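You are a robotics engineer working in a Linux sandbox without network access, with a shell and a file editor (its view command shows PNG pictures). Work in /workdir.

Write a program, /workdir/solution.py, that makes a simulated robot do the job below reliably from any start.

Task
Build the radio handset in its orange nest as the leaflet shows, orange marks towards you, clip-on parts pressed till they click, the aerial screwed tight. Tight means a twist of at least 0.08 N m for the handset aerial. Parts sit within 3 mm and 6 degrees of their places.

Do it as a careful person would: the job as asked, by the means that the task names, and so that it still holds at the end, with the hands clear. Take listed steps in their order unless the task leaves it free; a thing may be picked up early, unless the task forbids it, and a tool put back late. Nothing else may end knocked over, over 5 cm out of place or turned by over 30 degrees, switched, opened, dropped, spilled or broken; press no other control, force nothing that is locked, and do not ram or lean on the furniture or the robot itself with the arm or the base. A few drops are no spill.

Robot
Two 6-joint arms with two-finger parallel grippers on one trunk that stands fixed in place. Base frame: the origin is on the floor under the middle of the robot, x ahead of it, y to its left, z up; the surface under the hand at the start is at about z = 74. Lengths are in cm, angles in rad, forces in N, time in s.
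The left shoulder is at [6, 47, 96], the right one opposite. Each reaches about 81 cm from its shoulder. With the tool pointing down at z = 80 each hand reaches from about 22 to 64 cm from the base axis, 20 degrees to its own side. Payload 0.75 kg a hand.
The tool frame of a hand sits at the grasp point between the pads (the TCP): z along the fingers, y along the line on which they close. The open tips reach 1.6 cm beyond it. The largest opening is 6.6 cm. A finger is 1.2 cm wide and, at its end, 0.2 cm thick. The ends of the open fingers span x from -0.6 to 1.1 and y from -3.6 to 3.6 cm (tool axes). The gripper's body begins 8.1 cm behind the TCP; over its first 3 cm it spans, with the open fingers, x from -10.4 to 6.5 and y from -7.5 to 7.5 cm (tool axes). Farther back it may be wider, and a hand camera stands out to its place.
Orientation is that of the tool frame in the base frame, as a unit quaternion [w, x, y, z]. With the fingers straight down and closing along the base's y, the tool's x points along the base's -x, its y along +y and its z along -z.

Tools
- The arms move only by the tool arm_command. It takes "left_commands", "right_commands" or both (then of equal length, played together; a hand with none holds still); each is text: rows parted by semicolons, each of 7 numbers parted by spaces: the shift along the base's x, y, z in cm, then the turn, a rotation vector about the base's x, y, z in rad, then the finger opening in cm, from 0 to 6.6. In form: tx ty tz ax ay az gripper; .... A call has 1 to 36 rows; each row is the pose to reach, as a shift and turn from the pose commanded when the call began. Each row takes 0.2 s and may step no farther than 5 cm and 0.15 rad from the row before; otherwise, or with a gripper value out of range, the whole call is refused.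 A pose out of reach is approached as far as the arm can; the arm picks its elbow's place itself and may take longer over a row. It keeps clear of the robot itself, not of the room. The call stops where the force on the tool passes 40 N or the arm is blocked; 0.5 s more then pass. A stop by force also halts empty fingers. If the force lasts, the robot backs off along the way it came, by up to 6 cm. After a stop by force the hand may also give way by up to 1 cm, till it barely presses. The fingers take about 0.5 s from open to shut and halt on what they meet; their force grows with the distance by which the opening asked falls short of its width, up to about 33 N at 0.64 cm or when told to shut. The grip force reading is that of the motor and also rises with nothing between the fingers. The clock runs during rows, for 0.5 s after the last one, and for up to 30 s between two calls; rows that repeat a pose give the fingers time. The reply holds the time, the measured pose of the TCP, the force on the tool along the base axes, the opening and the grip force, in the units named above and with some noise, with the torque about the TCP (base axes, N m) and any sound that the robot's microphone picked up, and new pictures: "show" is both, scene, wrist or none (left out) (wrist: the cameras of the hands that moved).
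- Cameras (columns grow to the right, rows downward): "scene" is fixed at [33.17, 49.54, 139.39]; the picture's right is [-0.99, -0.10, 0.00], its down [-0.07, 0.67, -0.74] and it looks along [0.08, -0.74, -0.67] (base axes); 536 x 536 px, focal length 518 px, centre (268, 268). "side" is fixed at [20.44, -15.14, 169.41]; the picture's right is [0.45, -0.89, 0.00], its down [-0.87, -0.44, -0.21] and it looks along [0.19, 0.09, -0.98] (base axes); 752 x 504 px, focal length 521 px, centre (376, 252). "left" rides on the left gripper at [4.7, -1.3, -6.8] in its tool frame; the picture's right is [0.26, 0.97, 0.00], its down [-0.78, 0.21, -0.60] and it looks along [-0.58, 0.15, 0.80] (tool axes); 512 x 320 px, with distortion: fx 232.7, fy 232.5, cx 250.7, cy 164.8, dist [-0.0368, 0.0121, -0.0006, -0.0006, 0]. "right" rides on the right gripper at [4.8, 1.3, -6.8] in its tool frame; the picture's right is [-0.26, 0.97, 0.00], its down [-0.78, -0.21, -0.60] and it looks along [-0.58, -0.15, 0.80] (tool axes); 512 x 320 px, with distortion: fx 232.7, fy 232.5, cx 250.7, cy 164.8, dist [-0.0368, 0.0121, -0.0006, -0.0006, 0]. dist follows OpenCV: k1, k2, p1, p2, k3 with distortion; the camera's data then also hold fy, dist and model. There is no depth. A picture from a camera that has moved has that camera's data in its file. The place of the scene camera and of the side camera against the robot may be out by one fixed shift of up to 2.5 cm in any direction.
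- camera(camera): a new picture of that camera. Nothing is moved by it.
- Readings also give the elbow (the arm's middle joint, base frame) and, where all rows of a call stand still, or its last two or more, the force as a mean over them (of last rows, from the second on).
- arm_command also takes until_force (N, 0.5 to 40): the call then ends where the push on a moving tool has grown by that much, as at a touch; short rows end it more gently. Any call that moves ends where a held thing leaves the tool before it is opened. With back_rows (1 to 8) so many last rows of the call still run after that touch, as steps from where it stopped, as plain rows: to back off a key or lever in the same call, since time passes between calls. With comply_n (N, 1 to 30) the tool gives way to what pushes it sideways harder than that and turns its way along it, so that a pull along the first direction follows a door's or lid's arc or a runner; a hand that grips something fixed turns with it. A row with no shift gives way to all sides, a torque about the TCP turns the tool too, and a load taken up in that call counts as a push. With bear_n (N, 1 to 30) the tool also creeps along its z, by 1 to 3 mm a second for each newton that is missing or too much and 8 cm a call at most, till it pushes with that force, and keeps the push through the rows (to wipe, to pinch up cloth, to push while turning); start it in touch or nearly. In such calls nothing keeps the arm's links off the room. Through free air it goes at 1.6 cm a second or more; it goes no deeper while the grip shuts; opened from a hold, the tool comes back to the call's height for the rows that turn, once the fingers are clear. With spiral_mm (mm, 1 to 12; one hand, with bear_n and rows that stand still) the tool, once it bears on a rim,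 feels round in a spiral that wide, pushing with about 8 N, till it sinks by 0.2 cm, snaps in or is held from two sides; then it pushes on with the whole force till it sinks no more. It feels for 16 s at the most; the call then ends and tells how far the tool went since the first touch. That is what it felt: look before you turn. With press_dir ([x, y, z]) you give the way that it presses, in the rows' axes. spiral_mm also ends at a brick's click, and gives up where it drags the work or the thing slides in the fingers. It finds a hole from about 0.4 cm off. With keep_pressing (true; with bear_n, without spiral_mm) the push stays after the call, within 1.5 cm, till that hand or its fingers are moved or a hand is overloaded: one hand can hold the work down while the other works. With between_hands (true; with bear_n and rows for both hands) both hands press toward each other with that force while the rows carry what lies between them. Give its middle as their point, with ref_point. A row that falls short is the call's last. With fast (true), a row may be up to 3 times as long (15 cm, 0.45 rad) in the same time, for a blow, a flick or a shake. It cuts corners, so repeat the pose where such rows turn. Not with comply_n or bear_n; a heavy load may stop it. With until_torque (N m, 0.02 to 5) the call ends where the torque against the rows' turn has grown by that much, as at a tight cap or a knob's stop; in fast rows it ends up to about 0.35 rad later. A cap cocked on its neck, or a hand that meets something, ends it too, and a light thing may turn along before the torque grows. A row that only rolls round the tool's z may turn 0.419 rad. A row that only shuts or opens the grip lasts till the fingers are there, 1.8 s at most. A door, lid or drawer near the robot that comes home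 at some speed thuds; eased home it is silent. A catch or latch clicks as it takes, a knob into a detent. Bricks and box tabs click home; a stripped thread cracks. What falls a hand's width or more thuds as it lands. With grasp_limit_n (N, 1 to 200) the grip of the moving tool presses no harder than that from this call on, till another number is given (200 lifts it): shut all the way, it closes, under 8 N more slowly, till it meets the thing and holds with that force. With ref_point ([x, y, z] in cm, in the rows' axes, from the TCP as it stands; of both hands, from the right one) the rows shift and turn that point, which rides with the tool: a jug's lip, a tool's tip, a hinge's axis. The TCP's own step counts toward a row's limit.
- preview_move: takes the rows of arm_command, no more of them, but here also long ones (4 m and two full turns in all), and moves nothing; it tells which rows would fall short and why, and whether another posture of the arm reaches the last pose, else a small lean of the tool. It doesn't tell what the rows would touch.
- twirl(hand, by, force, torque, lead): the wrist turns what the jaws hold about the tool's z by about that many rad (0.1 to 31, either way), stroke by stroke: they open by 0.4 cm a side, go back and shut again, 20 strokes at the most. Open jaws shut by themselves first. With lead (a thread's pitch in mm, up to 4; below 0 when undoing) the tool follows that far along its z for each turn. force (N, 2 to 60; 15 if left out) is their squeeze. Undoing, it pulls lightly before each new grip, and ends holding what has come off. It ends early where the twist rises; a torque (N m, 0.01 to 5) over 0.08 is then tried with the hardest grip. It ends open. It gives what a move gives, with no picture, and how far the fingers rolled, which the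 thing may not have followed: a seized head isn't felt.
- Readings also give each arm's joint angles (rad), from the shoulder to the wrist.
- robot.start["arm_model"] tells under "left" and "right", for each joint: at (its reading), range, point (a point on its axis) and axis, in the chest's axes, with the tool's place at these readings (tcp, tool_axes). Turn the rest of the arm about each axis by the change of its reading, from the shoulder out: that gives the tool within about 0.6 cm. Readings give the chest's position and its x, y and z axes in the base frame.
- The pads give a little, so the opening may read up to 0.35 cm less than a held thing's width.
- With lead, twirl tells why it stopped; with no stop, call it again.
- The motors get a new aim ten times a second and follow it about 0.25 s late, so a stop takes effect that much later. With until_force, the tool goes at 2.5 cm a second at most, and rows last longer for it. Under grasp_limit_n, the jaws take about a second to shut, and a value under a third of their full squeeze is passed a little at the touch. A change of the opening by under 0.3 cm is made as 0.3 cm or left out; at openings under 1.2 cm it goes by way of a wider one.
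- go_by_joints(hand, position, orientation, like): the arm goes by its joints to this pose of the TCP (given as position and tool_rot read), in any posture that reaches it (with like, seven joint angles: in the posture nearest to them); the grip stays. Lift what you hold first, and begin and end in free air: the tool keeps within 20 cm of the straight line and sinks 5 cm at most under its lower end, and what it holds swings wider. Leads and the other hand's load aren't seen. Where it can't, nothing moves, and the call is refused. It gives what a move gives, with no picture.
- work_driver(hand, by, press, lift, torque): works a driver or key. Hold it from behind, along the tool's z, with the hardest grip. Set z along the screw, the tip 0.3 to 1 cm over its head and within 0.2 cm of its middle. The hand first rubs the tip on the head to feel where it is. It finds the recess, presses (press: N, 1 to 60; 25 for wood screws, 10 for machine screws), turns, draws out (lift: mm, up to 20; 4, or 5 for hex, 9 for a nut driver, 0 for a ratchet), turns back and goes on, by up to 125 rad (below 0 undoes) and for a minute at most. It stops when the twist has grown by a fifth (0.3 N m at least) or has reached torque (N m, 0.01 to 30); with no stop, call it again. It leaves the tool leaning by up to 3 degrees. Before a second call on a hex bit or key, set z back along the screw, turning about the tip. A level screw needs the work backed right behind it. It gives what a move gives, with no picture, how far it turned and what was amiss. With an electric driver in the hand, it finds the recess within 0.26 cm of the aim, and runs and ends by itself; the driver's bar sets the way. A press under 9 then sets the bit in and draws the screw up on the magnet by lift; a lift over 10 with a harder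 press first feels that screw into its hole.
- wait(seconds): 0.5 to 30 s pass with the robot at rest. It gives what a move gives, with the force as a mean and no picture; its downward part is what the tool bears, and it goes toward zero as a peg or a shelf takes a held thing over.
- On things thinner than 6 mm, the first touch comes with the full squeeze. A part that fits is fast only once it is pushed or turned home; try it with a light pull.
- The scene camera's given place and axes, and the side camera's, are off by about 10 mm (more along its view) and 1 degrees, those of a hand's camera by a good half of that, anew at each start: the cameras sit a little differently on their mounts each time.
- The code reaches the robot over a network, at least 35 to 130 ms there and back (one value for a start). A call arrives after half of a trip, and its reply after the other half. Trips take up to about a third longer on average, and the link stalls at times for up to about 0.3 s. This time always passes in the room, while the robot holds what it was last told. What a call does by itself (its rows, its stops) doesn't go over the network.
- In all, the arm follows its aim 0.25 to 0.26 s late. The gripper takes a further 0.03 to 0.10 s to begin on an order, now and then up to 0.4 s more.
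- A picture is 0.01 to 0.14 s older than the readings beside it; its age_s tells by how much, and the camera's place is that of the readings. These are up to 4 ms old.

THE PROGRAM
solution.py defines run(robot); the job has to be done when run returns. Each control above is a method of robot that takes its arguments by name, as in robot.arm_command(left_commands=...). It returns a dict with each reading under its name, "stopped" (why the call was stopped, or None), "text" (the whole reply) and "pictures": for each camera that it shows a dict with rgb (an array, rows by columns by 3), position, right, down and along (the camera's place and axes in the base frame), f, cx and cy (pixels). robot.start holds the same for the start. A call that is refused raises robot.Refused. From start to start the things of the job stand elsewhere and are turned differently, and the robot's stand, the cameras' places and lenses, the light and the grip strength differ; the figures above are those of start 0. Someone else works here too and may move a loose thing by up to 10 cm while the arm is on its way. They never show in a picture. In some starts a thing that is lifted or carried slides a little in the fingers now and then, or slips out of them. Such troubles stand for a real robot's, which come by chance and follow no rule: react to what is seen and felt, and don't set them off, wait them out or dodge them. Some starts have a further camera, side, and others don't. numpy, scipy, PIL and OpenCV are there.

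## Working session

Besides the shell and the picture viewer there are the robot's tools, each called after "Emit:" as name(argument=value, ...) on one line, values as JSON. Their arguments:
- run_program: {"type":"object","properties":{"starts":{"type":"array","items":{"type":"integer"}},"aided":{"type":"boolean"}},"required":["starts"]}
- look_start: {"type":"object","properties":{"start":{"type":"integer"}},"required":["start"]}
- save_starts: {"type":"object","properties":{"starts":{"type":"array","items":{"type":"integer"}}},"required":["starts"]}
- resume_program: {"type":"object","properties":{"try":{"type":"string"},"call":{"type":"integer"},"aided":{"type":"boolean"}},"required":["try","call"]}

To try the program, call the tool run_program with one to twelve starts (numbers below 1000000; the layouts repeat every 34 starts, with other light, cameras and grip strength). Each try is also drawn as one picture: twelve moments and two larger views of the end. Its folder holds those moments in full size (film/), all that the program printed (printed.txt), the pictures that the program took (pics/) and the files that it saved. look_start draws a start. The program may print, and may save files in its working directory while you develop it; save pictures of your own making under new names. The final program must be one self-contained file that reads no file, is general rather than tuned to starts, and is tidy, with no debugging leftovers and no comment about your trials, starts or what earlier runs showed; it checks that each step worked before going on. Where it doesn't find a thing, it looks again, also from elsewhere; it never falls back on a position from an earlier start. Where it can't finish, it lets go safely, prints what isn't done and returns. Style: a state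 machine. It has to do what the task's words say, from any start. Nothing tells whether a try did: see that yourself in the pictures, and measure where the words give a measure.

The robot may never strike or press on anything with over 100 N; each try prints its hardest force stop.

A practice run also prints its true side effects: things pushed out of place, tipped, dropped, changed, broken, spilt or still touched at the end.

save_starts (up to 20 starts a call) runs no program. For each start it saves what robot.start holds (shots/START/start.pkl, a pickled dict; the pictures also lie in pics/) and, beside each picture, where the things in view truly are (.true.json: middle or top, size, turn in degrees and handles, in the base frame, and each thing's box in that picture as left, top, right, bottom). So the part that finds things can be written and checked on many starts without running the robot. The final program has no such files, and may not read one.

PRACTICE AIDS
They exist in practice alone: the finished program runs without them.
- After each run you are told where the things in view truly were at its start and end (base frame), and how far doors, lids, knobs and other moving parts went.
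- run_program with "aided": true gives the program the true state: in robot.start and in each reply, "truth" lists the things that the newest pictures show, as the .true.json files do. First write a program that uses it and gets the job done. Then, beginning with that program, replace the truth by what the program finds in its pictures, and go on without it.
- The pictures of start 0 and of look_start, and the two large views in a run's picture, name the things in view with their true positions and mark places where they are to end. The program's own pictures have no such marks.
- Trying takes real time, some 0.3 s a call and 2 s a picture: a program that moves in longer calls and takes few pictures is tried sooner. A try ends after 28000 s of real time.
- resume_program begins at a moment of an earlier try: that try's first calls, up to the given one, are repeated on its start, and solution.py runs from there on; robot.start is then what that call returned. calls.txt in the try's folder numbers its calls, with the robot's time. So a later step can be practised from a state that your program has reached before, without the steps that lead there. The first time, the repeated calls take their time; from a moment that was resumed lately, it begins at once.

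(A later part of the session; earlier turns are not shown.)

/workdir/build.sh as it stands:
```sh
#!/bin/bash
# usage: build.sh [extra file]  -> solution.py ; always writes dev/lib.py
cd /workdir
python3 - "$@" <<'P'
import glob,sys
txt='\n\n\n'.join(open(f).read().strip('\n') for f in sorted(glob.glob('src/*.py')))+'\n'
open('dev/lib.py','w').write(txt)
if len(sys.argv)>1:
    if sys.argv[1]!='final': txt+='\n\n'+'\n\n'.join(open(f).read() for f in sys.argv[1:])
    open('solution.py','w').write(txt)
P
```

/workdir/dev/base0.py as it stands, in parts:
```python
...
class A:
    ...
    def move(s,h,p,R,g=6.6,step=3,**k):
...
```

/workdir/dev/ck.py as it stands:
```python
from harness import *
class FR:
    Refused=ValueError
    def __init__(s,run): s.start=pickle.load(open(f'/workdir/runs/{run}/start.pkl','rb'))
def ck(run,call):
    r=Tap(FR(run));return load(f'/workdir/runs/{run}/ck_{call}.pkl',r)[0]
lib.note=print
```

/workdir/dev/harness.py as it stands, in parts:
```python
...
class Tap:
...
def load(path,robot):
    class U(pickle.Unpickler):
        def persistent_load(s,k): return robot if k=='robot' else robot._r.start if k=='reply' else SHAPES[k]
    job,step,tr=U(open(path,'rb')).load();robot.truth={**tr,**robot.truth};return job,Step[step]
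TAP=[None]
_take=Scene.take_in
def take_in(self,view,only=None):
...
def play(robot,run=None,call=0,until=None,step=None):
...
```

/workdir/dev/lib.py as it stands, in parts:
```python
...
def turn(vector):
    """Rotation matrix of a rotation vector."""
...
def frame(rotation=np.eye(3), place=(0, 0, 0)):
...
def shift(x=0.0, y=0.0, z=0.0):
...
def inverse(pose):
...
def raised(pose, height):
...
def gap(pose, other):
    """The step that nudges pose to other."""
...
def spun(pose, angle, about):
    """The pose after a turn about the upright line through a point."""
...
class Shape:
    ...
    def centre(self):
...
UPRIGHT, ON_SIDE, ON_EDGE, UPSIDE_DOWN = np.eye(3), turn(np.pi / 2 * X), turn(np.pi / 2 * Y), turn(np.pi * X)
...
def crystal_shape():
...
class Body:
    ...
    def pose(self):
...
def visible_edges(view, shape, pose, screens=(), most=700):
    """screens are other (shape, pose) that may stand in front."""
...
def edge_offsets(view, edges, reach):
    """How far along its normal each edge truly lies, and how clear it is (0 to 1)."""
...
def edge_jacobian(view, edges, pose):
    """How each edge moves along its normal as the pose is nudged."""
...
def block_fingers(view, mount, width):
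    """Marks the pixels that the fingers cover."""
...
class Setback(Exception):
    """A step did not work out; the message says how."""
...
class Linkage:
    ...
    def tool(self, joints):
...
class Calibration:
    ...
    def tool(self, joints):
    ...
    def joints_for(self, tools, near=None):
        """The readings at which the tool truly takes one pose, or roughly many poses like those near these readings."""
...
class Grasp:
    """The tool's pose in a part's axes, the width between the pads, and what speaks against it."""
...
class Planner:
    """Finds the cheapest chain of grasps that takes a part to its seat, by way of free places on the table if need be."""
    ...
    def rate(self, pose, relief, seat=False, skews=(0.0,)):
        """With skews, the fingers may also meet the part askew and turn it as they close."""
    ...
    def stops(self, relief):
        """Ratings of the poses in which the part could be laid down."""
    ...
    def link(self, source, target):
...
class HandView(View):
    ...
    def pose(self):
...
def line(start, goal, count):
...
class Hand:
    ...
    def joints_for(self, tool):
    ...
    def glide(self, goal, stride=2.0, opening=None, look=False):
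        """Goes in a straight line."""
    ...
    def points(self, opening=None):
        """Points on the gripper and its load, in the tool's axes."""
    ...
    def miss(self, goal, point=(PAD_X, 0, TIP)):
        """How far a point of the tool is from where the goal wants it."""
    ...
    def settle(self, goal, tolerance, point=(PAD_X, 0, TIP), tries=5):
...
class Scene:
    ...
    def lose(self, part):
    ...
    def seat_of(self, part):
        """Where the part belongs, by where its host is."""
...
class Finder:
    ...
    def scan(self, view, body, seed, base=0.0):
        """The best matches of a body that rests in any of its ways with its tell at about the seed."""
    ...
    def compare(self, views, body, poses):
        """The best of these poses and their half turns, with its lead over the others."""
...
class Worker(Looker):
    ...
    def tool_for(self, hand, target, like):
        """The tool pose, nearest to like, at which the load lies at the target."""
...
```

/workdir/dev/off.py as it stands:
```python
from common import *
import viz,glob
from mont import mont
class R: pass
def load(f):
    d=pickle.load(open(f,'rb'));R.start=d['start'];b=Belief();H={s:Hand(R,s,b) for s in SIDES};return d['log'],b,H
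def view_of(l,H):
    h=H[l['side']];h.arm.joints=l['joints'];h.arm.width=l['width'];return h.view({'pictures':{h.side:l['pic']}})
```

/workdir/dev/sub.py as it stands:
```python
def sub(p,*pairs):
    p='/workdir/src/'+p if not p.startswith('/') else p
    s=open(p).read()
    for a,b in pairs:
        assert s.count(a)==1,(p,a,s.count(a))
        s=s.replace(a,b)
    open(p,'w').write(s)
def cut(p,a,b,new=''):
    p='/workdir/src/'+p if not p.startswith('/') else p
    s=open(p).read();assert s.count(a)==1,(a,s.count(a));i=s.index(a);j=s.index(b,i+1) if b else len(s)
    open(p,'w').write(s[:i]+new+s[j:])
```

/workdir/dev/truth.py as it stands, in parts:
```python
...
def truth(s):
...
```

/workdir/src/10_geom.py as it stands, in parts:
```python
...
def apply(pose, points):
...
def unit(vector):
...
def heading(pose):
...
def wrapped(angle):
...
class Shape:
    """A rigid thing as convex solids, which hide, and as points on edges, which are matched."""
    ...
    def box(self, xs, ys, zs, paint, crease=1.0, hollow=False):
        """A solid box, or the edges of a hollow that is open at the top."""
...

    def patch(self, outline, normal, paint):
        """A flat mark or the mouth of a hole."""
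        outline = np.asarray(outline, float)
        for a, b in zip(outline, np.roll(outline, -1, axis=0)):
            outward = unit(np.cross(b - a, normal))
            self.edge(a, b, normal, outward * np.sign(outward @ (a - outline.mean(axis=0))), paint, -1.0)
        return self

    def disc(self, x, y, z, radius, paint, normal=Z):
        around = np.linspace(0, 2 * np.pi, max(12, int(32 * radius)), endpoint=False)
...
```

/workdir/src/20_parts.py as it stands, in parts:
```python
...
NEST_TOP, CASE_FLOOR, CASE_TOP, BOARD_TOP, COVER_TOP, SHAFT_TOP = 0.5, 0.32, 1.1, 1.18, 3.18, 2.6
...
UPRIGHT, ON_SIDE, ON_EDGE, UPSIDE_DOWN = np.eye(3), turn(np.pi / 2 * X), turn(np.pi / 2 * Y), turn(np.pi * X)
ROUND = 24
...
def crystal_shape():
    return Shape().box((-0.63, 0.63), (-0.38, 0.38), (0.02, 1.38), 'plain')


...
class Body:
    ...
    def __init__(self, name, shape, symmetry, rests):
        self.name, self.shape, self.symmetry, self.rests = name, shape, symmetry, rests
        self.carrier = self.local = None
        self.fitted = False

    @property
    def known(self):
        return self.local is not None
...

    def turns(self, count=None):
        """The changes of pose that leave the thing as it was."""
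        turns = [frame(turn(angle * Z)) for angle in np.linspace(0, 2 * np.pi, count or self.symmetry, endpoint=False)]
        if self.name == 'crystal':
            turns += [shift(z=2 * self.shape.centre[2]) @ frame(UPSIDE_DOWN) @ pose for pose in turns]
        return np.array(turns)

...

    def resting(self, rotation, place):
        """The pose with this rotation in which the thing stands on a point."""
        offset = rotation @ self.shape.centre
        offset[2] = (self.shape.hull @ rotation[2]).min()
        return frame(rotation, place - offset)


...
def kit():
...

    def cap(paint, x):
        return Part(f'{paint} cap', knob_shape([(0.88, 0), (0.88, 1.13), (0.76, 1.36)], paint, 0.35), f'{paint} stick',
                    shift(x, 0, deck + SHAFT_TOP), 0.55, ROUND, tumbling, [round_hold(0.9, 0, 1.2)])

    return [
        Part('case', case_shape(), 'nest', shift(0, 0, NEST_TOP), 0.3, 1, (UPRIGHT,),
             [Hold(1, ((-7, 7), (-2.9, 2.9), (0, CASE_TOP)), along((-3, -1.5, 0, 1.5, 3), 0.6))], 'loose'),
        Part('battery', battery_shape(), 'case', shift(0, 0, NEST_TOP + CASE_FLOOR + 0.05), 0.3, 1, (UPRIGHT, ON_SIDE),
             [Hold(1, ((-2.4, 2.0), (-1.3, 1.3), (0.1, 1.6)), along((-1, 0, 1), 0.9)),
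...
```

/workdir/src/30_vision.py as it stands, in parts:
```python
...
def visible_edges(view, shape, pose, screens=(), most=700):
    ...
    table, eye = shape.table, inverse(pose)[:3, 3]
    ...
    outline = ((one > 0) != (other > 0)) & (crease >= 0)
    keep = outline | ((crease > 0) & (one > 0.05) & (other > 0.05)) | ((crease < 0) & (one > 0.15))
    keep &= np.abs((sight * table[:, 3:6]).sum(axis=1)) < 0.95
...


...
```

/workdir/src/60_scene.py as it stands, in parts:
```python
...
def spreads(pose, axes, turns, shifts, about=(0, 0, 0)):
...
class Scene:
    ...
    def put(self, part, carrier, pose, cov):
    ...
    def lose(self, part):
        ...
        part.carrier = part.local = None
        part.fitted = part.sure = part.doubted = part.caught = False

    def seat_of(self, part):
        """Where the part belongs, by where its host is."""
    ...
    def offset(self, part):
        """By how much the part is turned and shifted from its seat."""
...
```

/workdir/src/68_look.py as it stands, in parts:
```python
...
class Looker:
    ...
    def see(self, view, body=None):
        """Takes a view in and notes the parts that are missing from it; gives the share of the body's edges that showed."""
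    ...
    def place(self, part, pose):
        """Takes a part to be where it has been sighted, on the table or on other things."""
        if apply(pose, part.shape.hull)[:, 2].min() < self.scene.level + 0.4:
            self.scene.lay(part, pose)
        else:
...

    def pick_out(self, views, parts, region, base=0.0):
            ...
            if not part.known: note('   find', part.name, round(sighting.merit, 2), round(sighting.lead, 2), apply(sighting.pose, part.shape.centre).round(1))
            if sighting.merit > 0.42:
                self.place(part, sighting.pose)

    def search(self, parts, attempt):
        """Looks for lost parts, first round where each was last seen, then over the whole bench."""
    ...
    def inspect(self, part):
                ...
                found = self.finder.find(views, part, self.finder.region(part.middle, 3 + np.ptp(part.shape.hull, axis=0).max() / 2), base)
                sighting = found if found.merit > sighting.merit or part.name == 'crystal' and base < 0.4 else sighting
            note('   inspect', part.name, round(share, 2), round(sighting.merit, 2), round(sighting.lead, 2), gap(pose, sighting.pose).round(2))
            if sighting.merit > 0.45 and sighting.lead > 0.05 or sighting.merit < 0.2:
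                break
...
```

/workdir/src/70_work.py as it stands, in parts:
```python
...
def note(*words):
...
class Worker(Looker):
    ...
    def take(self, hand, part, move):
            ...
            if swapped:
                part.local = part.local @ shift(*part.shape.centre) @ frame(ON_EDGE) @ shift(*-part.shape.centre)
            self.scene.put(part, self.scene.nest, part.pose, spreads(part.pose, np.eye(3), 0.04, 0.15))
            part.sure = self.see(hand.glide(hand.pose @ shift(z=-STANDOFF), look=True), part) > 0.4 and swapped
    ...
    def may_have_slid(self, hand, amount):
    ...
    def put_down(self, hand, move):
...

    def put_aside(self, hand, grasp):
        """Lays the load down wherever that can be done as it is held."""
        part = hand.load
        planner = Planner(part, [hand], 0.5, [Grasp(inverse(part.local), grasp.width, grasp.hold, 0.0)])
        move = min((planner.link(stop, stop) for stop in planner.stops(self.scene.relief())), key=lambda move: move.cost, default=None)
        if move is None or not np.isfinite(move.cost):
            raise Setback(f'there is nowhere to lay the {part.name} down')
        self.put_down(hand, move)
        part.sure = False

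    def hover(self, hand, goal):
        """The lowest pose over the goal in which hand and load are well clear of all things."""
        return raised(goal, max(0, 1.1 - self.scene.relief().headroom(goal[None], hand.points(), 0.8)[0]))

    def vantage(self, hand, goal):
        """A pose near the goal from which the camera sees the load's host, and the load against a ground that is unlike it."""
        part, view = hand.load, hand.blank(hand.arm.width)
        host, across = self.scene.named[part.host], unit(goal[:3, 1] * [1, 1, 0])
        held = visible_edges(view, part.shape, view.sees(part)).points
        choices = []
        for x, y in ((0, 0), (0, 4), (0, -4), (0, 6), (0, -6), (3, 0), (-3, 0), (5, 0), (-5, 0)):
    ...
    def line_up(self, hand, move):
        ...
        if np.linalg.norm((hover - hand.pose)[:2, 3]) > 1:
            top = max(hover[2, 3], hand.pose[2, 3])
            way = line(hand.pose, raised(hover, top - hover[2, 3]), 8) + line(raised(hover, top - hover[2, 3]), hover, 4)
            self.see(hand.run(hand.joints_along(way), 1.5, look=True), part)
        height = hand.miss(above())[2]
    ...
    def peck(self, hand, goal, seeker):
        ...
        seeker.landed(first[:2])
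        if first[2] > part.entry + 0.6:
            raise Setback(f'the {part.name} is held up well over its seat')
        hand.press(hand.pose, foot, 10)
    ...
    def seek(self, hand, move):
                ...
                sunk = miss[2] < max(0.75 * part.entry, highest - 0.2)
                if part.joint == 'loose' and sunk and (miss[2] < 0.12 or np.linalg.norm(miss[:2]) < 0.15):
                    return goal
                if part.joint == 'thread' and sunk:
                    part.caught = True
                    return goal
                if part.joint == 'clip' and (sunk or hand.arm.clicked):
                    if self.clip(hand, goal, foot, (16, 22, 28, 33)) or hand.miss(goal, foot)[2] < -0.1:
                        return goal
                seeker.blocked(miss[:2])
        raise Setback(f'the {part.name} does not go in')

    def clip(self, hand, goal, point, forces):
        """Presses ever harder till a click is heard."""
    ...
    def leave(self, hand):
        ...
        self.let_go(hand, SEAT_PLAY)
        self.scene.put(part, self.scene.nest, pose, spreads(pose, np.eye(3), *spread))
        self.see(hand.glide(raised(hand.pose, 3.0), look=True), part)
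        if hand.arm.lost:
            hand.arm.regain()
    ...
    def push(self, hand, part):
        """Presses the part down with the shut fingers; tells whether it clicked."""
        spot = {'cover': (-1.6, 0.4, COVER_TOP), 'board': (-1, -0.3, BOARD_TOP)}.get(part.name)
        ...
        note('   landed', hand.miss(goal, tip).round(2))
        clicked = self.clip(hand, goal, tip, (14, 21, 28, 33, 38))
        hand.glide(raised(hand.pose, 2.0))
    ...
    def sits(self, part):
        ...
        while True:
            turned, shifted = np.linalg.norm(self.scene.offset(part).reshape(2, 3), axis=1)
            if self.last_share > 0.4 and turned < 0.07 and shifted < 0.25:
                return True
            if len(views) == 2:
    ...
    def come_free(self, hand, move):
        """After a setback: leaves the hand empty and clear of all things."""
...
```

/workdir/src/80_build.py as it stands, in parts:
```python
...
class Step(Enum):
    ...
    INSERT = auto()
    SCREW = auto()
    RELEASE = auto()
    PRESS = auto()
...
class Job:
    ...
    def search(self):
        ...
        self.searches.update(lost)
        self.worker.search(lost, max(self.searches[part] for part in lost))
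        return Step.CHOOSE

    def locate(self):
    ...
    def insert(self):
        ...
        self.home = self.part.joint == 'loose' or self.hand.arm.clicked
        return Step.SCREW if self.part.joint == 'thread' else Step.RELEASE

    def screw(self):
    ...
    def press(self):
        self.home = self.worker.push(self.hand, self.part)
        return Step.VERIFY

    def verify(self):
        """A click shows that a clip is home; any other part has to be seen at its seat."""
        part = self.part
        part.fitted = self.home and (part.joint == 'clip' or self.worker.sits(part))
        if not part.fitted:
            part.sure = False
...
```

Emit:
run_program(starts=[1], aided=true)

```text
start 1: the program ran to its end; ended at 52 s after 32 calls; force stops 0; side effects: handset cover is still touched; picture: runs/033_start1/film.png
truly, at the start (base frame, cm): handset case middle [34.2, 0.8, 74.8], turned -108.0 degrees; nine-volt battery middle [45.4, -33.3, 74.8], turned -144.0 degrees; circuit board middle [45.5, 15.8, 74.8], turned -108.0 degrees; radio crystal middle [38.5, -17.0, 74.4], turned 138.0 degrees; green power button middle [36.5, -12.7, 74.6], turned 180.0 degrees; blue stick unit middle [30.4, -29.2, 75.3], turned -85.0 degrees; yellow stick unit middle [37.0, -29.4, 75.3], turned -155.0 degrees; handset cover middle [58.0, -9.1, 76.0], turned -88.0 degrees; handset aerial middle [51.0, -24.9, 78.5], turned -107.0 degrees; red lamp lens middle [57.2, 3.9, 74.7], turned -132.0 degrees; blue thumb cap middle [56.2, -20.5, 74.7], turned 14.0 degrees; yellow thumb cap middle [52.5, -11.4, 74.7], turned -165.0 degrees; new white gear middle [40.2, 30.5, 75.1], turned -90.0 degrees; green gear middle [47.2, 40.9,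 76.2], turned -90.0 degrees; handset leaflet middle [76.8, -6.6, 87.3], turned -98.0 degrees
truly, at the end (base frame, cm): handset case middle [34.2, 0.8, 74.8], turned -108.0 degrees; nine-volt battery middle [45.4, -33.3, 74.8], turned -144.0 degrees; circuit board middle [45.5, 15.8, 74.8], turned -108.0 degrees; radio crystal middle [38.5, -17.0, 74.4], turned 138.0 degrees; green power button middle [36.5, -12.7, 74.6], turned 180.0 degrees; blue stick unit middle [30.4, -29.2, 75.3], turned -85.0 degrees; yellow stick unit middle [37.0, -29.4, 75.3], turned -155.0 degrees; handset cover middle [58.1, -9.3, 76.0], turned -88.0 degrees; handset aerial middle [51.0, -24.9, 78.5], turned -107.0 degrees; red lamp lens middle [57.2, 3.9, 74.7], turned -132.0 degrees; blue thumb cap middle [56.2, -20.5, 74.7], turned 14.0 degrees; yellow thumb cap middle [52.5, -11.4, 74.7], turned -165.0 degrees; handset leaflet middle [76.8, -6.6, 87.3], turned -98.0 degrees; red thumb nut middle [47.2, 47.0, 80.3], turned -90.0 degrees; clear bridge middle [47.2, 47.0, 79.1], turned -90.0 degrees; blue gear middle [47.2, 47.0, 76.8], turned -90.0 degrees
```

```bash
cd /workdir; cut -c1-200 runs/033_start1/notes.txt
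```

```text
preview left hand would fall short: row 1 (row 1: joint 6 at its end (1 is at the shoulder); short by 2.6 cm and 0.279 rad; another posture of the arm reaches the last pose)
left [ 0.98  1.    0.9  -0.4   0.45 -2.6 ] [-0.002  0.001 -0.004 -0.005 -0.     0.006] [-6.2  8.8  2.9] [ 48.7 -10.3  84.2]
preview every row is in reach
left [ 1.085  1.1    0.785 -0.48   0.5   -2.53 ] [ 0.001 -0.005  0.015 -0.016 -0.009  0.017] [-7.3 17.9  3.1] [ 43.4 -14.5  81.4]
preview every row is in reach
left [ 1.2    1.1    0.785 -0.48   0.5   -2.53 ] [ 0.002 -0.     0.001 -0.01  -0.005  0.005] [ 1.6 -1.9  1.5] [ 36.2 -18.6  81.6]
preview every row is in reach
left [ 1.2    1.     0.785 -0.48   0.5   -2.53 ] [ 0.001  0.001 -0.001  0.007  0.002 -0.009] [-0.4 -2.9 -5.2] [ 36.5 -19.6  88.7]
preview every row is in reach
left [ 1.2   0.8   1.   -0.48  0.5  -2.53] [ 0.001  0.002  0.005 -0.007 -0.011  0.008] [  5.1 -18.8  -1.2] [ 35.4 -16.8  93.4]
preview every row is in reach
left [1.1  1.12 0.7  0.   0.9  0.  ] [ 0.001  0.004 -0.009 -0.     0.009 -0.005] [-8.1 16.7  3.2] [ 36.3 -12.6  78.1]
preview every row is in reach
left [0.8  1.12 0.7  0.   0.9  0.  ] [-0.002 -0.004  0.016  0.    -0.011 -0.   ] [ 15.3 -17.4  -5.1] [52.5 -0.8 77.9]
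preview right hand would fall short: row 1 (row 1: joint 6 at its end (1 is at the shoulder); short by 4.8 cm and 0.244 rad; another posture of the arm reaches the last pose)
right [ 0.98  1.    0.9  -0.4   0.45 -2.6 ] [-0.     0.002 -0.009  0.011  0.007 -0.009] [ -6.4 -12.5   3.8] [48.5 10.4 84.2]
preview every row is in reach
right [ 1.085  1.1    0.785 -0.48   0.5   -2.53 ] [ 0.    -0.003  0.007 -0.002 -0.003  0.008] [ -7.  -18.    4.4] [43.5 14.6 81.5]
preview every row is in reach
right [ 1.2    1.1    0.785 -0.48   0.5   -2.53 ] [-0.001 -0.     0.004 -0.005 -0.008  0.008] [ -5.6 -15.5   2.1] [36.2 18.5 81.5]
preview every row is in reach
right [ 1.2    1.     0.785 -0.48   0.5   -2.53 ] [ 0.001 -0.004 -0.003 -0.    -0.004 -0.002] [ 4.5 14.3 -4.7] [36.5 19.7 89.3]
preview every row is in reach
right [ 1.2   0.8   1.   -0.48  0.5  -2.53] [ 0.001  0.002 -0.002  0.005 -0.004 -0.002] [ 5.4 18.3 -2.3] [35.4 16.8 93.5]
preview every row is in reach
right [1.1  1.12 0.7  0.   0.9  0.  ] [ 0.002 -0.     0.001 -0.003  0.001  0.002] [-2.6 -3.4  1.8] [36.2 12.6 78.1]
preview every row is in reach
right [0.8  1.12 0.7  0.   0.9  0.  ] [-0.     0.005 -0.009  0.     0.004 -0.002] [-14.  -13.7   3.6] [52.6  1.  78.1]
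```

```bash
cd /workdir/dev; OPENBLAS_NUM_THREADS=1 python3 zoomp.py crystal 032_start13:70,71,72 032_start0:75,76,77,78,83,85 032_start7:70,71,76,77 ov; cp ../tmp/a.png ../tmp/b.png;  OPENBLAS_NUM_THREADS=1 python3 show.py 032_start13 70 71 72 73 74 86 raw
```

```text
(no output)
```

View /workdir/tmp/b.png

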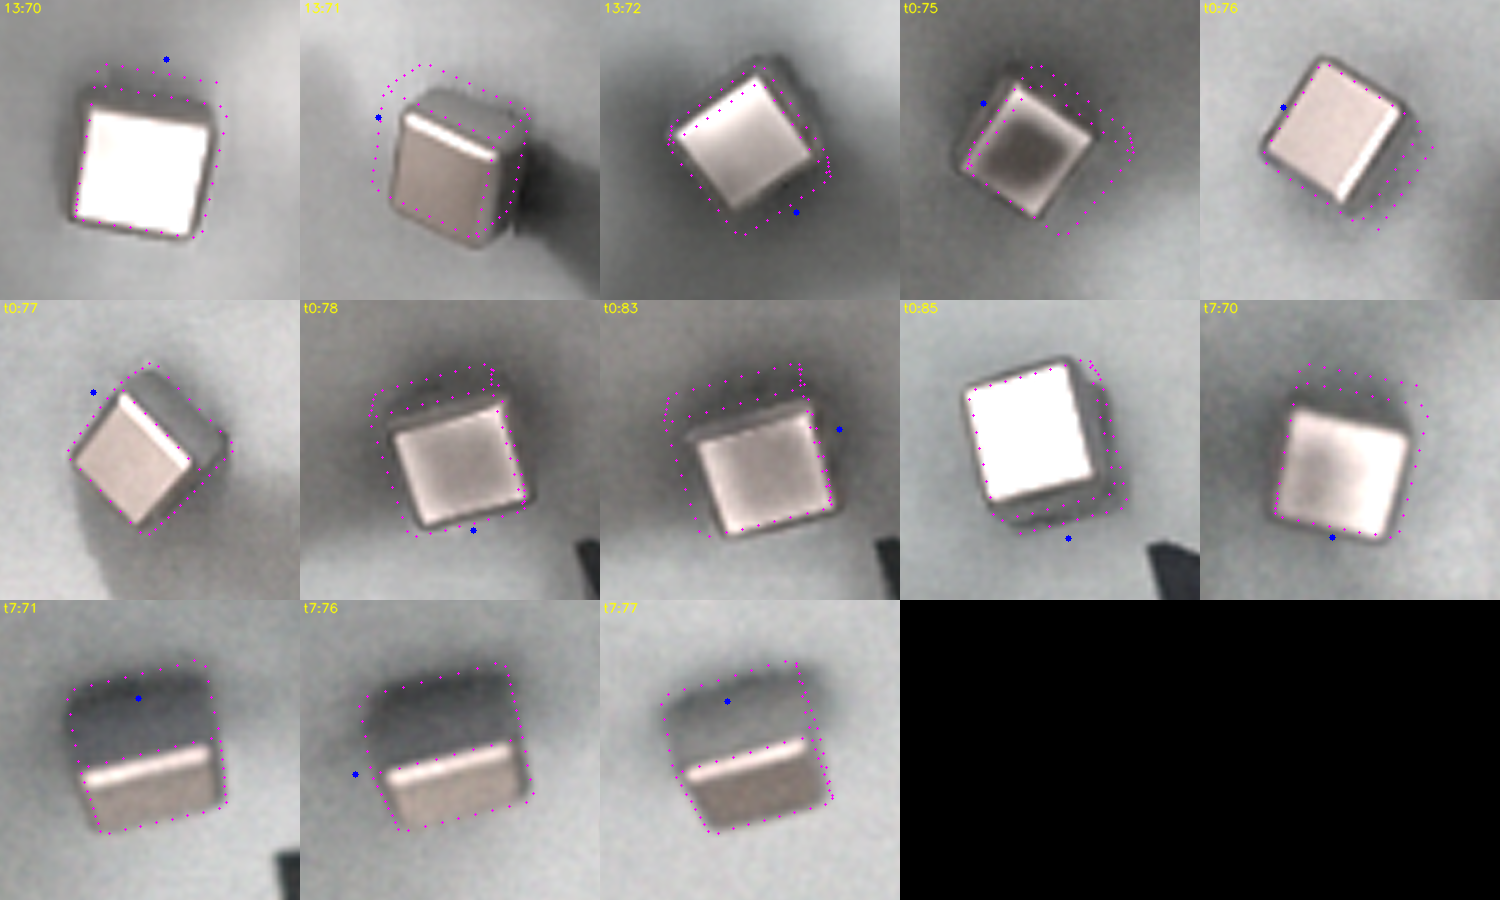

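View /workdir/tmp/a.png

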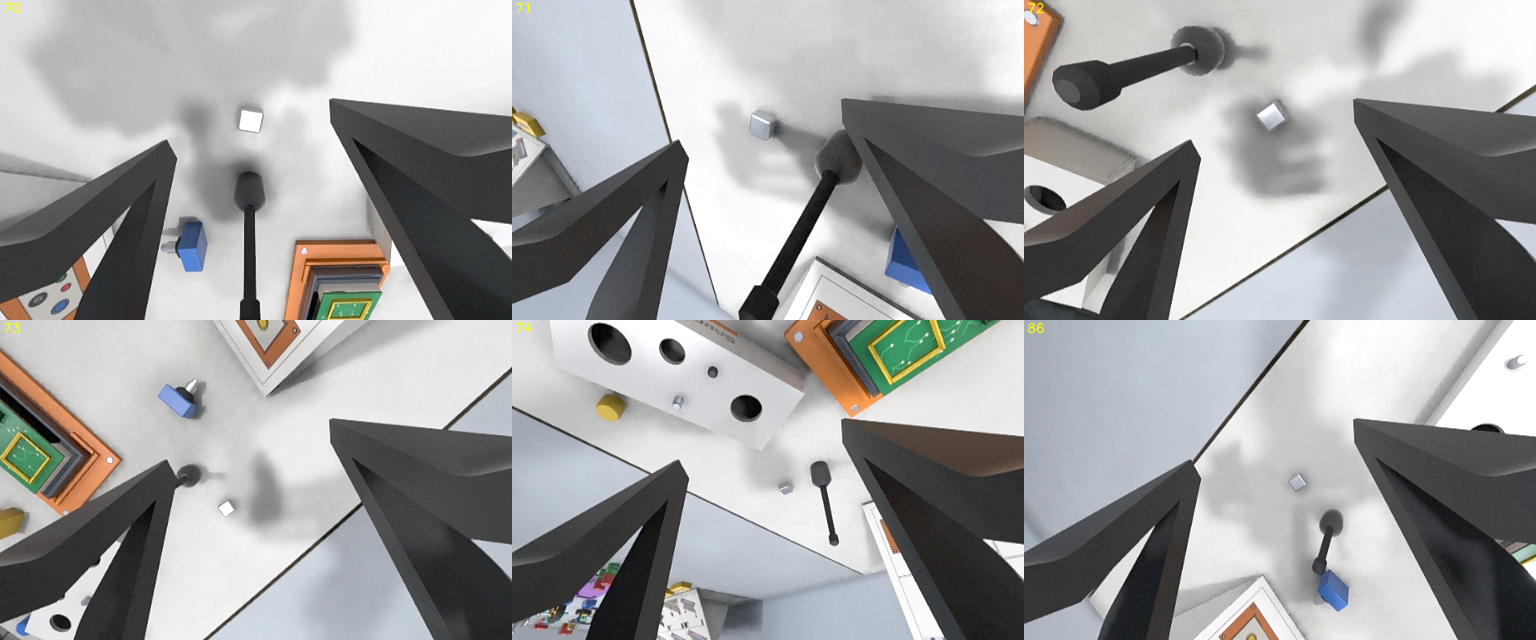

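```bash
cd /workdir/dev; cat c8.py; cat > cr1.py <<'E'
from ck import *
import glob,json
from PIL import Image
class FV(View):
    def sees(s,b): return inverse(s.pose)@b.pose
def fviews(run,ks=None):
    J=[(f,json.load(open(f))['position']) for f in glob.glob(f'/workdir/runs/{run}/pics/*t.json')];out=[]
    for f in sorted(glob.glob(f'/workdir/runs/{run}/v*.pkl')):
        k=int(f[-7:-4])
        if ks is not None and k not in ks: continue
        d=pickle.load(open(f,'rb'));g=min(J,key=lambda j:np.abs(np.subtract(j[1],d['meta']['position'])).sum())[0][:-4]+'png'
        v=FV({**d['meta'],'rgb':np.array(Image.open(g).convert('RGB'))});block_fingers(v,d['mount'],d['width']);v.pose=d['cam'];v.hand=object();v.k=k;v.d=d;out.append(v)
    return out
E
```

```text
from off import *
def chart(F,V,h=.6,body=None):
    tot=w=e=0
    for v in V:
        px,sh=F.sharpness(v,h,body);xx,_,yy=v.slopes[0];lay=np.minimum(np.sqrt(xx+yy)/0.05,1)[FARTHEST:-FARTHEST,FARTHEST:-FARTHEST]*v.paints[...,0]
        tot=tot+sh[...,None]*v.sample(px);w=w+sh;e=e+sh*v.sample(px,lay)
    f=lambda a:cv2.resize(np.ascontiguousarray(np.swapaxes(a,0,1)[::-1,::-1]),None,fx=1.6,fy=1.6)
    return f((np.clip(tot/(w[...,None]+.02)/1.15,0,1)**.7*255).astype('u1')[...,::-1]),f(cv2.cvtColor((e/(w+.05)*255).astype('u1'),cv2.COLOR_GRAY2BGR))
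def mark(im,p,col): cv2.circle(im,(int((48-p[1])*6.4),int((80-p[0])*6.4)),9,col,1)
if __name__=='__main__':
  res=sum([pickle.load(open(f'../tmp/c6_{k}.pkl','rb')) for k in (0,1)],[]);ims=[]
  for s in map(int,sys.argv[1:]):
    log,b,H=load(f'../runs/014_start{s}/log.pkl');sc=Scene(b);F=Finder(sc);V=[];T={NAMES[n]:v for n,v in truth(s).items() if n in NAMES}
    for l in log:
        v=view_of(l,H);V.append(v);sc.take_in(v) if sc.nest.known else F.find_nest(v)
    a,_=chart(F,V);off=sc.nest.pose[:3,3]-[*NESTS[s][:2],74]
    for r in res:
        if r['s']==s and r['merit']>.45 and r['name']!='crystal': sc.lay(sc.named[r['name']],r['pose'])
    _,e=chart(F,V);mark(e,off+T['crystal']['centre'],(0,255,0));ims+=[a[60:370,60:],e[60:370,60:]]
  mont(ims,'../tmp/a.png',2)
```

```bash
cd /workdir/dev; python3 - <<'E'
from sub import *
sub('10_geom.py',("""    def patch(self, outline, normal, paint):
        \"\"\"A flat mark or the mouth of a hole.\"\"\"""","""    def patch(self, outline, normal, paint, facing=0.15):
        \"\"\"A flat mark or the mouth of a hole, which shows while it faces the eye at least so much.\"\"\""""),
("paint, -1.0)\n        return self\n\n    def disc","paint, -facing)\n        return self\n\n    def disc"))
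sub('30_vision.py',("((crease < 0) & (one > 0.15))","((crease < 0) & (one > -crease))"))
E
cd ..; ./build.sh; cd dev; cat > cr2.py <<'E'
from cr1 import *
def variant(b,facing,outline):
    half=np.array([.65,.4,.7]);s=Shape().box(*[(c-h+.02,c+h-.02) for c,h in zip((0,0,.7),half)],'plain' if outline else None,0)
    for ax,k in product(range(3),(-1,1)):
        n=k*np.eye(3)[ax];u,v=np.eye(3)[ax-1]*(half[ax-1]-b),np.eye(3)[ax-2]*(half[ax-2]-b);c=.7*Z+n*half[ax]
        s.patch([c+u+v,c+u-v,c-u-v,c-u+v],n,'plain',facing)
    return s
SETS={'032_start13':(68,[70,71,72,73,74,86,87,100,101]),'032_start0':(74,[75,76,77,78]),'032_start7':(68,[70,71,76]),'032_start1':(112,[114,115,116,121,122])}
data=[]
for run,(c,ks) in SETS.items():
    j=ck(run,c);data.append((j,fviews(run,ks),j.scene.named['crystal'].middle))
if __name__=='__main__':
  for name,sh in [('old',crystal_shape())]+[((b,f,o),variant(b,f,o)) for b,f,o in ((.05,.5,0),(.08,.5,0),(.11,.5,0),(.08,.65,0),(.08,.3,0))]:
    pos=[];neg=[];sd=[];rng=np.random.default_rng(0)
    for j,V,mid in data:
        p=j.scene.named['crystal'];p.shape=sh;p.rests=(ON_SIDE,);j.scene.lose(p);F=j.worker.finder;E=[]
        for v in V:
            m,merit=F.scan(v,p,mid)[0];P=v.pose@m.pose;pos.append(m.share);E.append([*apply(P,sh.centre),heading(P)])
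            for k in range(3):
                q=mid+np.r_[rng.uniform(2,5)*unit(rng.normal(size=2)),0];r=F.scan(v,p,q)
                if r: neg.append(r[0][0].share)
        E=np.array(E);E[:,3]=wrapped(4*(E[:,3]-E[0,3]))/4;sd.append(E.std(0))
    print(name,np.round(pos,2),'neg',np.sort(neg)[::-1][:5].round(2),'sd',np.mean(sd,0).round(3))
E
OPENBLAS_NUM_THREADS=1 python3 cr2.py
```

```text
old [0.8  0.77 0.5  0.66 0.69 0.65 0.83 0.66 0.53 0.43 0.76 0.81 0.48 0.74 0.8  0.73 0.55 0.71 0.7  0.75 0.61] neg [0.69 0.62 0.61 0.59 0.54] sd [0.105 0.098 0.126 0.052]
(0.05, 0.5, 0) [0.78 0.74 0.52 0.83 0.8  0.79 0.8  0.78 0.68 0.66 0.86 0.69 0.73 0.88 0.69 0.7  0.84 0.73 0.64 0.89 0.74] neg [0.82 0.7  0.67 0.64 0.6 ] sd [0.068 0.07  0.152 0.05 ]
(0.08, 0.5, 0) [0.72 0.68 0.75 0.79 0.78 0.87 0.8  0.73 0.7  0.89 0.8  0.67 0.85 0.93 0.62 0.59 0.84 0.77 0.87 0.79 0.76] neg [0.79 0.77 0.72 0.72 0.68] sd [0.052 0.065 0.151 0.033]
(0.11, 0.5, 0) [0.89 0.4  0.8  0.88 0.72 0.91 0.76 0.91 0.9  0.86 0.91 0.77 0.87 0.94 0.79 0.51 0.76 0.93 0.81 0.87 0.96] neg [0.92 0.86 0.8  0.71 0.7 ] sd [0.065 0.094 0.182 0.104]
(0.08, 0.65, 0) [0.72 0.45 0.75 0.79 0.67 0.87 0.61 0.73 0.7  0.89 0.8  0.95 0.85 0.93 0.62 0.59 0.84 0.77 0.87 0.79 0.76] neg [0.79 0.77 0.72 0.69 0.68] sd [0.092 0.106 0.204 0.084]
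(0.08, 0.3, 0) [0.72 0.62 0.75 0.79 0.75 0.87 0.8  0.73 0.7  0.89 0.97 0.67 0.59 0.93 0.62 0.59 0.84 0.77 0.81 0.82 0.76] neg [0.88 0.87 0.66 0.63 0.62] sd [0.055 0.081 0.108 0.038]
```

```bash
cd /workdir/dev; cat > cr3.py <<'E'
from cr2 import *
def face(ax,az):
    s=Shape().box((-.63,.63),(-.38,.38),(.02,1.38),None)
    for k in (-1,1): s.patch([(x*ax/2,k*.4,.7+z*az/2) for x,z in ((1,1),(1,-1),(-1,-1),(-1,1))],k*Y,'plain',.4)
    return s
YAW={'032_start13':80,'032_start0':-35,'032_start7':77,'032_start1':138}
for (j,V,mid),run in zip(data,SETS):
    p=j.scene.named['crystal'];p.rests=(ON_SIDE,);j.scene.lose(p);F=j.worker.finder
    for v in V:
        if np.linalg.norm(v.pose[:3,3]-mid)>17: continue
        p.shape=face(1.17,1.17);m,_=F.scan(v,p,mid)[0];P=v.pose@m.pose
        if abs(wrapped(2*(heading(P)-np.radians(YAW[run]))))>1.57: P=spun(P,np.pi/2,apply(P,p.shape.centre))
        pose=inverse(v.pose)@P;e=visible_edges(v,p.shape,pose);o,c=edge_offsets(v,e,2.5);J=edge_jacobian(v,e,pose);out=[]
        for ax,k in product((0,2),(-1,1)):
            s=np.abs(e.points[:,ax]-p.shape.centre[ax]-k*.585)<.01
            out.append(k*np.median(o[s]/J[s,3+ax]) if s.any() else np.nan)
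        print(run[4:],v.k,'x %.2f z %.2f'%(1.17+out[0]+out[1],1.17+out[2]+out[3]),np.round(out,2),'el %.2f'%unit(v.pose[:3,3]-mid)[2],round(np.degrees(wrapped(2*(heading(P)-np.radians(YAW[run])))/2)))
E
OPENBLAS_NUM_THREADS=1 python3 cr3.py
```

```text
start13 70 x 1.10 z 1.14 [-0.05 -0.03 -0.02 -0.02] el 0.94 1
start13 71 x 1.20 z 1.18 [0.01 0.02 0.01 0.01] el 0.75 7
start13 72 x 1.13 z 1.13 [-0.02 -0.02 -0.02 -0.02] el 0.94 1
start0 75 x 1.02 z 1.15 [-0.01 -0.14 -0.01 -0.01] el 0.94 1
start0 76 x 1.17 z 1.13 [-0.    0.   -0.02 -0.01] el 0.95 1
start0 77 x 1.16 z 1.22 [ 0.   -0.02  0.02  0.03] el 0.76 0
start0 78 x 1.18 z 1.14 [ 0.    0.   -0.01 -0.02] el 0.92 0
start7 70 x 1.09 z 1.13 [-0.05 -0.03 -0.03 -0.02] el 0.95 4
start7 71 x 1.21 z 1.21 [0.02 0.02 0.02 0.02] el 0.49 -1
start7 76 x 1.25 z 1.21 [0.06 0.02 0.01 0.03] el 0.48 -3
start1 114 x 1.14 z 1.16 [-0.03 -0.   -0.01 -0.01] el 0.94 0
start1 115 x 1.06 z 1.16 [ 0.   -0.11 -0.01 -0.01] el 0.95 -2
start1 116 x 1.25 z 1.21 [0.04 0.04 0.   0.03] el 0.46 2
start1 121 x 1.26 z 1.29 [0.05 0.05 0.02 0.1 ] el 0.44 -5
start1 122 x 1.04 z 1.17 [ 0.   -0.13  0.   -0.  ] el 0.94 2
```

```bash
cd /workdir/dev; awk '/^# (55|56|57|70|71|72|73|74|89|90|91) /{p=1;printf "\n%s ",$2} /^# (58|75|92) /{p=0} p&&/right_(pos|joint|wrist_f)/{printf "%s ",substr($0,index($0,":")+1)}' ../runs/032_start1/replies.txt; OPENBLAS_NUM_THREADS=1 python3 - <<'E'
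from ck import *
for c in (57,74,91):
    j=ck('032_start1',c);h=j.hand;p=j.part
    g=j.worker.tool_for(h,j.scene.seat_of(p),j.move.drop);q=h.joints_for(raised(g,.15));print('\n',q,h.arm.linkage.tool(q)[:3,3],h.arm.bias)
print(truth(1)['nine-volt battery'])
E
```

```text
55  [46.24, -8.26, 78.52]  [1.6, 2.0, 1.5]  [0.735, 0.848, 0.0, 1.175, 0.105, 1.0, 2.192] 
56  [46.49, -8.78, 77.11]  [-3.3, -2.6, 4.3]  [0.719, 0.864, 0.0, 1.197, 0.126, 0.958, 2.155] 
57  [46.54, -8.74, 77.05]  [7.2, 5.8, 8.8]  [0.721, 0.864, 0.0, 1.199, 0.126, 0.951, 2.155] 
70  [46.53, -8.22, 78.38]  [1.5, 0.8, 2.9]  [0.742, 0.876, 0.0, 1.122, 0.072, 1.047, 2.217] 
71  [46.52, -8.07, 77.39]  [1.4, 1.8, 3.6]  [0.742, 0.89, 0.0, 1.131, 0.079, 1.016, 2.203] 
72  [46.52, -8.07, 77.35]  [-4.3, -4.5, 9.3]  [0.742, 0.89, 0.0, 1.133, 0.082, 1.014, 2.204] 
73  [46.53, -8.63, 77.13]  [-2.4, -2.2, 2.4]  [0.735, 0.887, 0.0, 1.145, 0.079, 1.014, 2.201] 
74  [46.54, -8.64, 77.05]  [-3.0, -1.8, 8.0]  [0.735, 0.888, 0.0, 1.147, 0.077, 1.011, 2.203] 
89  [46.67, -8.34, 78.17]  [2.1, 1.1, 2.1]  [0.745, 0.887, 0.0, 1.108, 0.049, 1.061, 2.227] 
90  [46.58, -8.46, 77.11]  [1.6, 1.7, 2.5]  [0.745, 0.902, 0.0, 1.112, 0.047, 1.042, 2.227] 
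91  [46.55, -8.49, 77.06]  [2.5, 2.5, 7.4]  [0.745, 0.902, 0.0, 1.114, 0.044, 1.042, 2.227] 
 [0.723 0.864 1.191 0.127 0.958 2.154] [46.507 -8.5   77.266] [-0. -0.  0. -0. -0. -0.]

 [0.738 0.888 1.137 0.079 1.015 2.206] [46.542 -8.282 77.329] [-0.     0.    -0.    -0.     0.001  0.   ]

 [0.746 0.903 1.113 0.043 1.043 2.228] [46.584 -8.453 77.098] [ 0.     0.002 -0.001  0.     0.002  0.001]
{'name': 'nine-volt battery', 'centre': [45.4, -33.3, 74.8], 'size': [4.8, 2.6, 1.7], 'yaw': -144.0, 'tilt': 0, 'foot_top_z': [74.0, 75.7]}
```

```bash
cd /workdir/dev; python3 - <<'E'
from sub import *
sub('20_parts.py',
("""    return Shape().box((-0.63, 0.63), (-0.38, 0.38), (0.02, 1.38), 'plain')
""","""    \"\"\"A mirror-like can with rounded edges: only the flats that face the eye stand out.\"\"\"
    shape, outer, flat = Shape().box((-0.63, 0.63), (-0.38, 0.38), (0.02, 1.38), None), (0.65, 0.4, 0.7), (0.57, 0.32, 0.595)
    for axis, side in product(range(3), (-1, 1)):
        normal, u, v = side * np.eye(3)[axis], *(np.eye(3)[k] * flat[k] for k in (axis - 1, axis - 2))
        shape.patch(0.7 * Z + outer[axis] * normal + [u + v, u - v, -u - v, v - u], normal, 'plain', 0.4)
    return shape
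"""),
("shift(0, 0, NEST_TOP + CASE_FLOOR + 0.05)","shift(0.05, 0, NEST_TOP + CASE_FLOOR + 0.05)"),
("        self.fitted = False\n\n    @property\n    def known","        self.fitted, self.ends_alike = False, name == 'crystal'\n\n    @property\n    def known"))
cut('20_parts.py',"    def turns(self, count=None):","    def resting(",'''    def about_middle(self, rotation):
        return frame(rotation, self.shape.centre - rotation @ self.shape.centre)

    def turns(self, count=None):
        """The changes of pose that make no difference, as far as is known."""
        turns = [frame(turn(angle * Z)) for angle in np.linspace(0, 2 * np.pi, count or self.symmetry, endpoint=False)]
        return np.array(turns + [self.about_middle(UPSIDE_DOWN) @ pose for pose in turns if self.ends_alike])

    def looks(self):
        """The changes of pose that a camera cannot tell."""
        if self.name == 'crystal':
            return np.array([self.about_middle(turn(k * np.pi / 2 * Y) @ side) for k in range(4) for side in (UPRIGHT, UPSIDE_DOWN)])
        return self.turns(360 if self.symmetry == ROUND else None)

    def nearest(self, pose, like, by_looks=False):
        """Of the poses that are the same as this one, that which is turned least from like."""
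        poses = pose @ (self.looks() if by_looks or self.symmetry == ROUND else self.turns())
        return poses[np.einsum('nij,ij->n', poses[:, :3, :3], like[:3, :3]).argmax()]

    def alike(self, pose, other):
        step = gap(self.nearest(pose, other, by_looks=True), other)
        return np.linalg.norm(step[:3]) < 0.2 and np.linalg.norm(step[3:]) < 0.8

''')
sub('60_scene.py',("        part.fitted = part.sure = part.doubted = part.caught = False\n","        part.fitted = part.sure = part.doubted = part.caught = False\n        part.ends_alike = part.name == 'crystal'\n"))
sub('68_look.py',
("""on the table or on other things.\"\"\"
""","""on the table or on other things.\"\"\"
        pose = part.nearest(pose, part.pose, by_looks=True) if part.known else pose
"""),
("            if sighting.merit > 0.42:","            if sighting.merit > (0.3 if part.name == 'crystal' else 0.42):"),
("""                sighting = found if found.merit > sighting.merit or part.name == 'crystal' and base < 0.4 else sighting
""","""                sighting = self.finder.compare(views, part, [found.pose, sighting.pose]) if found.merit else sighting
"""),
("            if sighting.merit > 0.45 and sighting.lead > 0.05 or sighting.merit < 0.2:","            if sighting.merit > 0.45 and sighting.lead > 0.05 and len(views) > (part.name == 'crystal') or sighting.merit < 0.2:"),
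)
sub('70_work.py',
("""                part.local = part.local @ shift(*part.shape.centre) @ frame(ON_EDGE) @ shift(*-part.shape.centre)
""","""                part.local, part.ends_alike = part.local @ part.about_middle(ON_EDGE), True
"""),
("""            top = max(hover[2, 3], hand.pose[2, 3])
            way = line(hand.pose, raised(hover, top - hover[2, 3]), 8) + line(raised(hover, top - hover[2, 3]), hover, 4)
""","""            over = line(hand.pose, hover, 12)
            top = max(self.hover(hand, pose)[2, 3] for pose in over)
            way = [over[0], *(raised(pose, top - pose[2, 3]) for pose in over), hover]
"""),
("        if first[2] > part.entry + 0.6:\n            raise Setback(f'the {part.name} is held up well over its seat')",
 "        if first[2] > part.entry + 0.6 or np.linalg.norm(first[:2]) > 1.0:\n            raise Setback(f'the {part.name} is held up well short of its seat')"),
("""                if part.joint == 'loose' and sunk and (miss[2] < 0.12 or np.linalg.norm(miss[:2]) < 0.15):
                    return goal
""","""                if part.joint == 'loose' and sunk and (miss[2] < 0.12 or np.linalg.norm(miss[:2]) < 0.15):
                    return self.centre(hand, goal)
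"""),
("                    part.caught = True\n                    return goal\n","                    part.caught = True\n                    return\n"),
("""or hand.miss(goal, foot)[2] < -0.1:
                        return goal
""","""or hand.miss(goal, foot)[2] < -0.08:
                        return
"""),
("    def clip(self, hand, goal, point, forces):","""    def centre(self, hand, goal):
        \"\"\"Slides a load that has play in its pocket to the middle of it.\"\"\"
        foot = hand.load.local[:3, 3]
        if np.linalg.norm(hand.miss(goal, foot)[:2]) > 0.13:
            hand.settle(raised(goal, hand.miss(goal, foot)[2] + 0.1), 0.1, foot, tries=8)
            hand.press(hand.pose, foot, 7)
            note('   centred', hand.miss(goal, foot).round(2))

    def clip(self, hand, goal, point, forces):"""),
("(14, 21, 28, 33, 38)","(14, 21, 27, 32, 35)"),
("""        self.scene.put(part, self.scene.nest, pose, spreads(pose, np.eye(3), *spread))
""","""        self.scene.put(part, self.scene.nest, pose, spreads(pose, np.eye(3), *spread))
        part.sure = False
"""),
("""            turned, shifted = np.linalg.norm(self.scene.offset(part).reshape(2, 3), axis=1)
            if self.last_share > 0.4 and turned < 0.07 and shifted < 0.25:
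""","""            offset = self.scene.offset(part)
            if self.last_share > 0.4 and np.linalg.norm(offset[:3]) < 0.07 and np.linalg.norm(offset[3:] * [1, 1, 0.5]) < 0.22:
"""),
)
cut('70_work.py',"    def put_aside(self, hand, grasp):","    def hover(",'''    def put_aside(self, hand, grasp):
        """Lays the load down as it is held, where it is easiest to take on to its seat from."""
        part, relief = hand.load, self.scene.relief()
        held = Planner(part, [hand], 0.5, [Grasp(inverse(part.local), grasp.width, grasp.hold, 0.0)])
        moves = [move for move in (held.link(stop, stop) for stop in held.stops(relief)) if np.isfinite(move.cost)]
        if not moves:
            raise Setback(f'there is nowhere to lay the {part.name} down')
        onward = Planner(part, list(self.hands.values()))
        seat = onward.rate(self.scene.seat_of(part), relief, seat=True)
        self.put_down(hand, min(moves, key=lambda move: move.cost / 2 + min(onward.link(onward.rate(move.target, relief), seat).cost, 30)))

    def turn_over(self, hand, grasp):
        """The crystal's ends look alike, but only one clicks in: this one is taken out and laid down as the wrong one."""
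        part = hand.load
        part.local, part.ends_alike = part.local @ part.about_middle(UPSIDE_DOWN if part.pose[2, 2] > 0 else UPRIGHT), False
        self.may_have_slid(hand, 1.5)
        self.see(hand.glide(raised(hand.pose, 2.5), look=True), part)
        self.put_aside(hand, grasp)

''')
sub('80_build.py',
("    SCREW = auto()\n","    TURN_OVER = auto()\n    SCREW = auto()\n"),
("""        return Step.SCREW if self.part.joint == 'thread' else Step.RELEASE
""","""        if self.part.name == 'crystal' and not self.home:
            return Step.TURN_OVER
        return Step.SCREW if self.part.joint == 'thread' else Step.RELEASE

    def turn_over(self):
        self.worker.turn_over(self.hand, self.move.grasp)
        return Step.CHOOSE
"""),
("""        self.worker.search(lost, max(self.searches[part] for part in lost))
""","""        self.worker.search(lost, max(self.searches[part] for part in lost))
        self.worker.false_leads = [(part, place) for part, place in self.worker.false_leads if part.known]
"""),
("""        self.home = self.worker.push(self.hand, self.part)
""","""        try:
            self.worker.push(self.hand, self.part)
        except Setback:
            if not self.hand.arm.clicked:
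                raise
            self.worker.come_free(self.hand, self.move)
        self.home = self.hand.arm.clicked
"""))
sub('70_work.py',("""        clicked = self.clip(hand, goal, tip, (14, 21, 27, 32, 35))
        hand.glide(raised(hand.pose, 2.0))
        return clicked
""","""        self.clip(hand, goal, tip, (14, 21, 27, 32, 35))
        hand.glide(raised(hand.pose, 2.0))
"""),("Presses the part down with the shut fingers; tells whether it clicked.","Presses the part down with the shut fingers till it clicks."))
sub('/workdir/dev/harness.py',("    job,step,tr=U(open(path,'rb')).load();","    job,step,tr=U(open(path,'rb')).load()\n    for b in job.scene.named.values(): b.__dict__.setdefault('ends_alike',b.name=='crystal')\n    "))
E
cd ..; ./build.sh
cat > solution.py <<'E'
import sys; sys.path.insert(0,'/workdir/dev')
from harness import *
def run(robot): play(robot,'032_start0',96)
E
```

```text
(no output)
```

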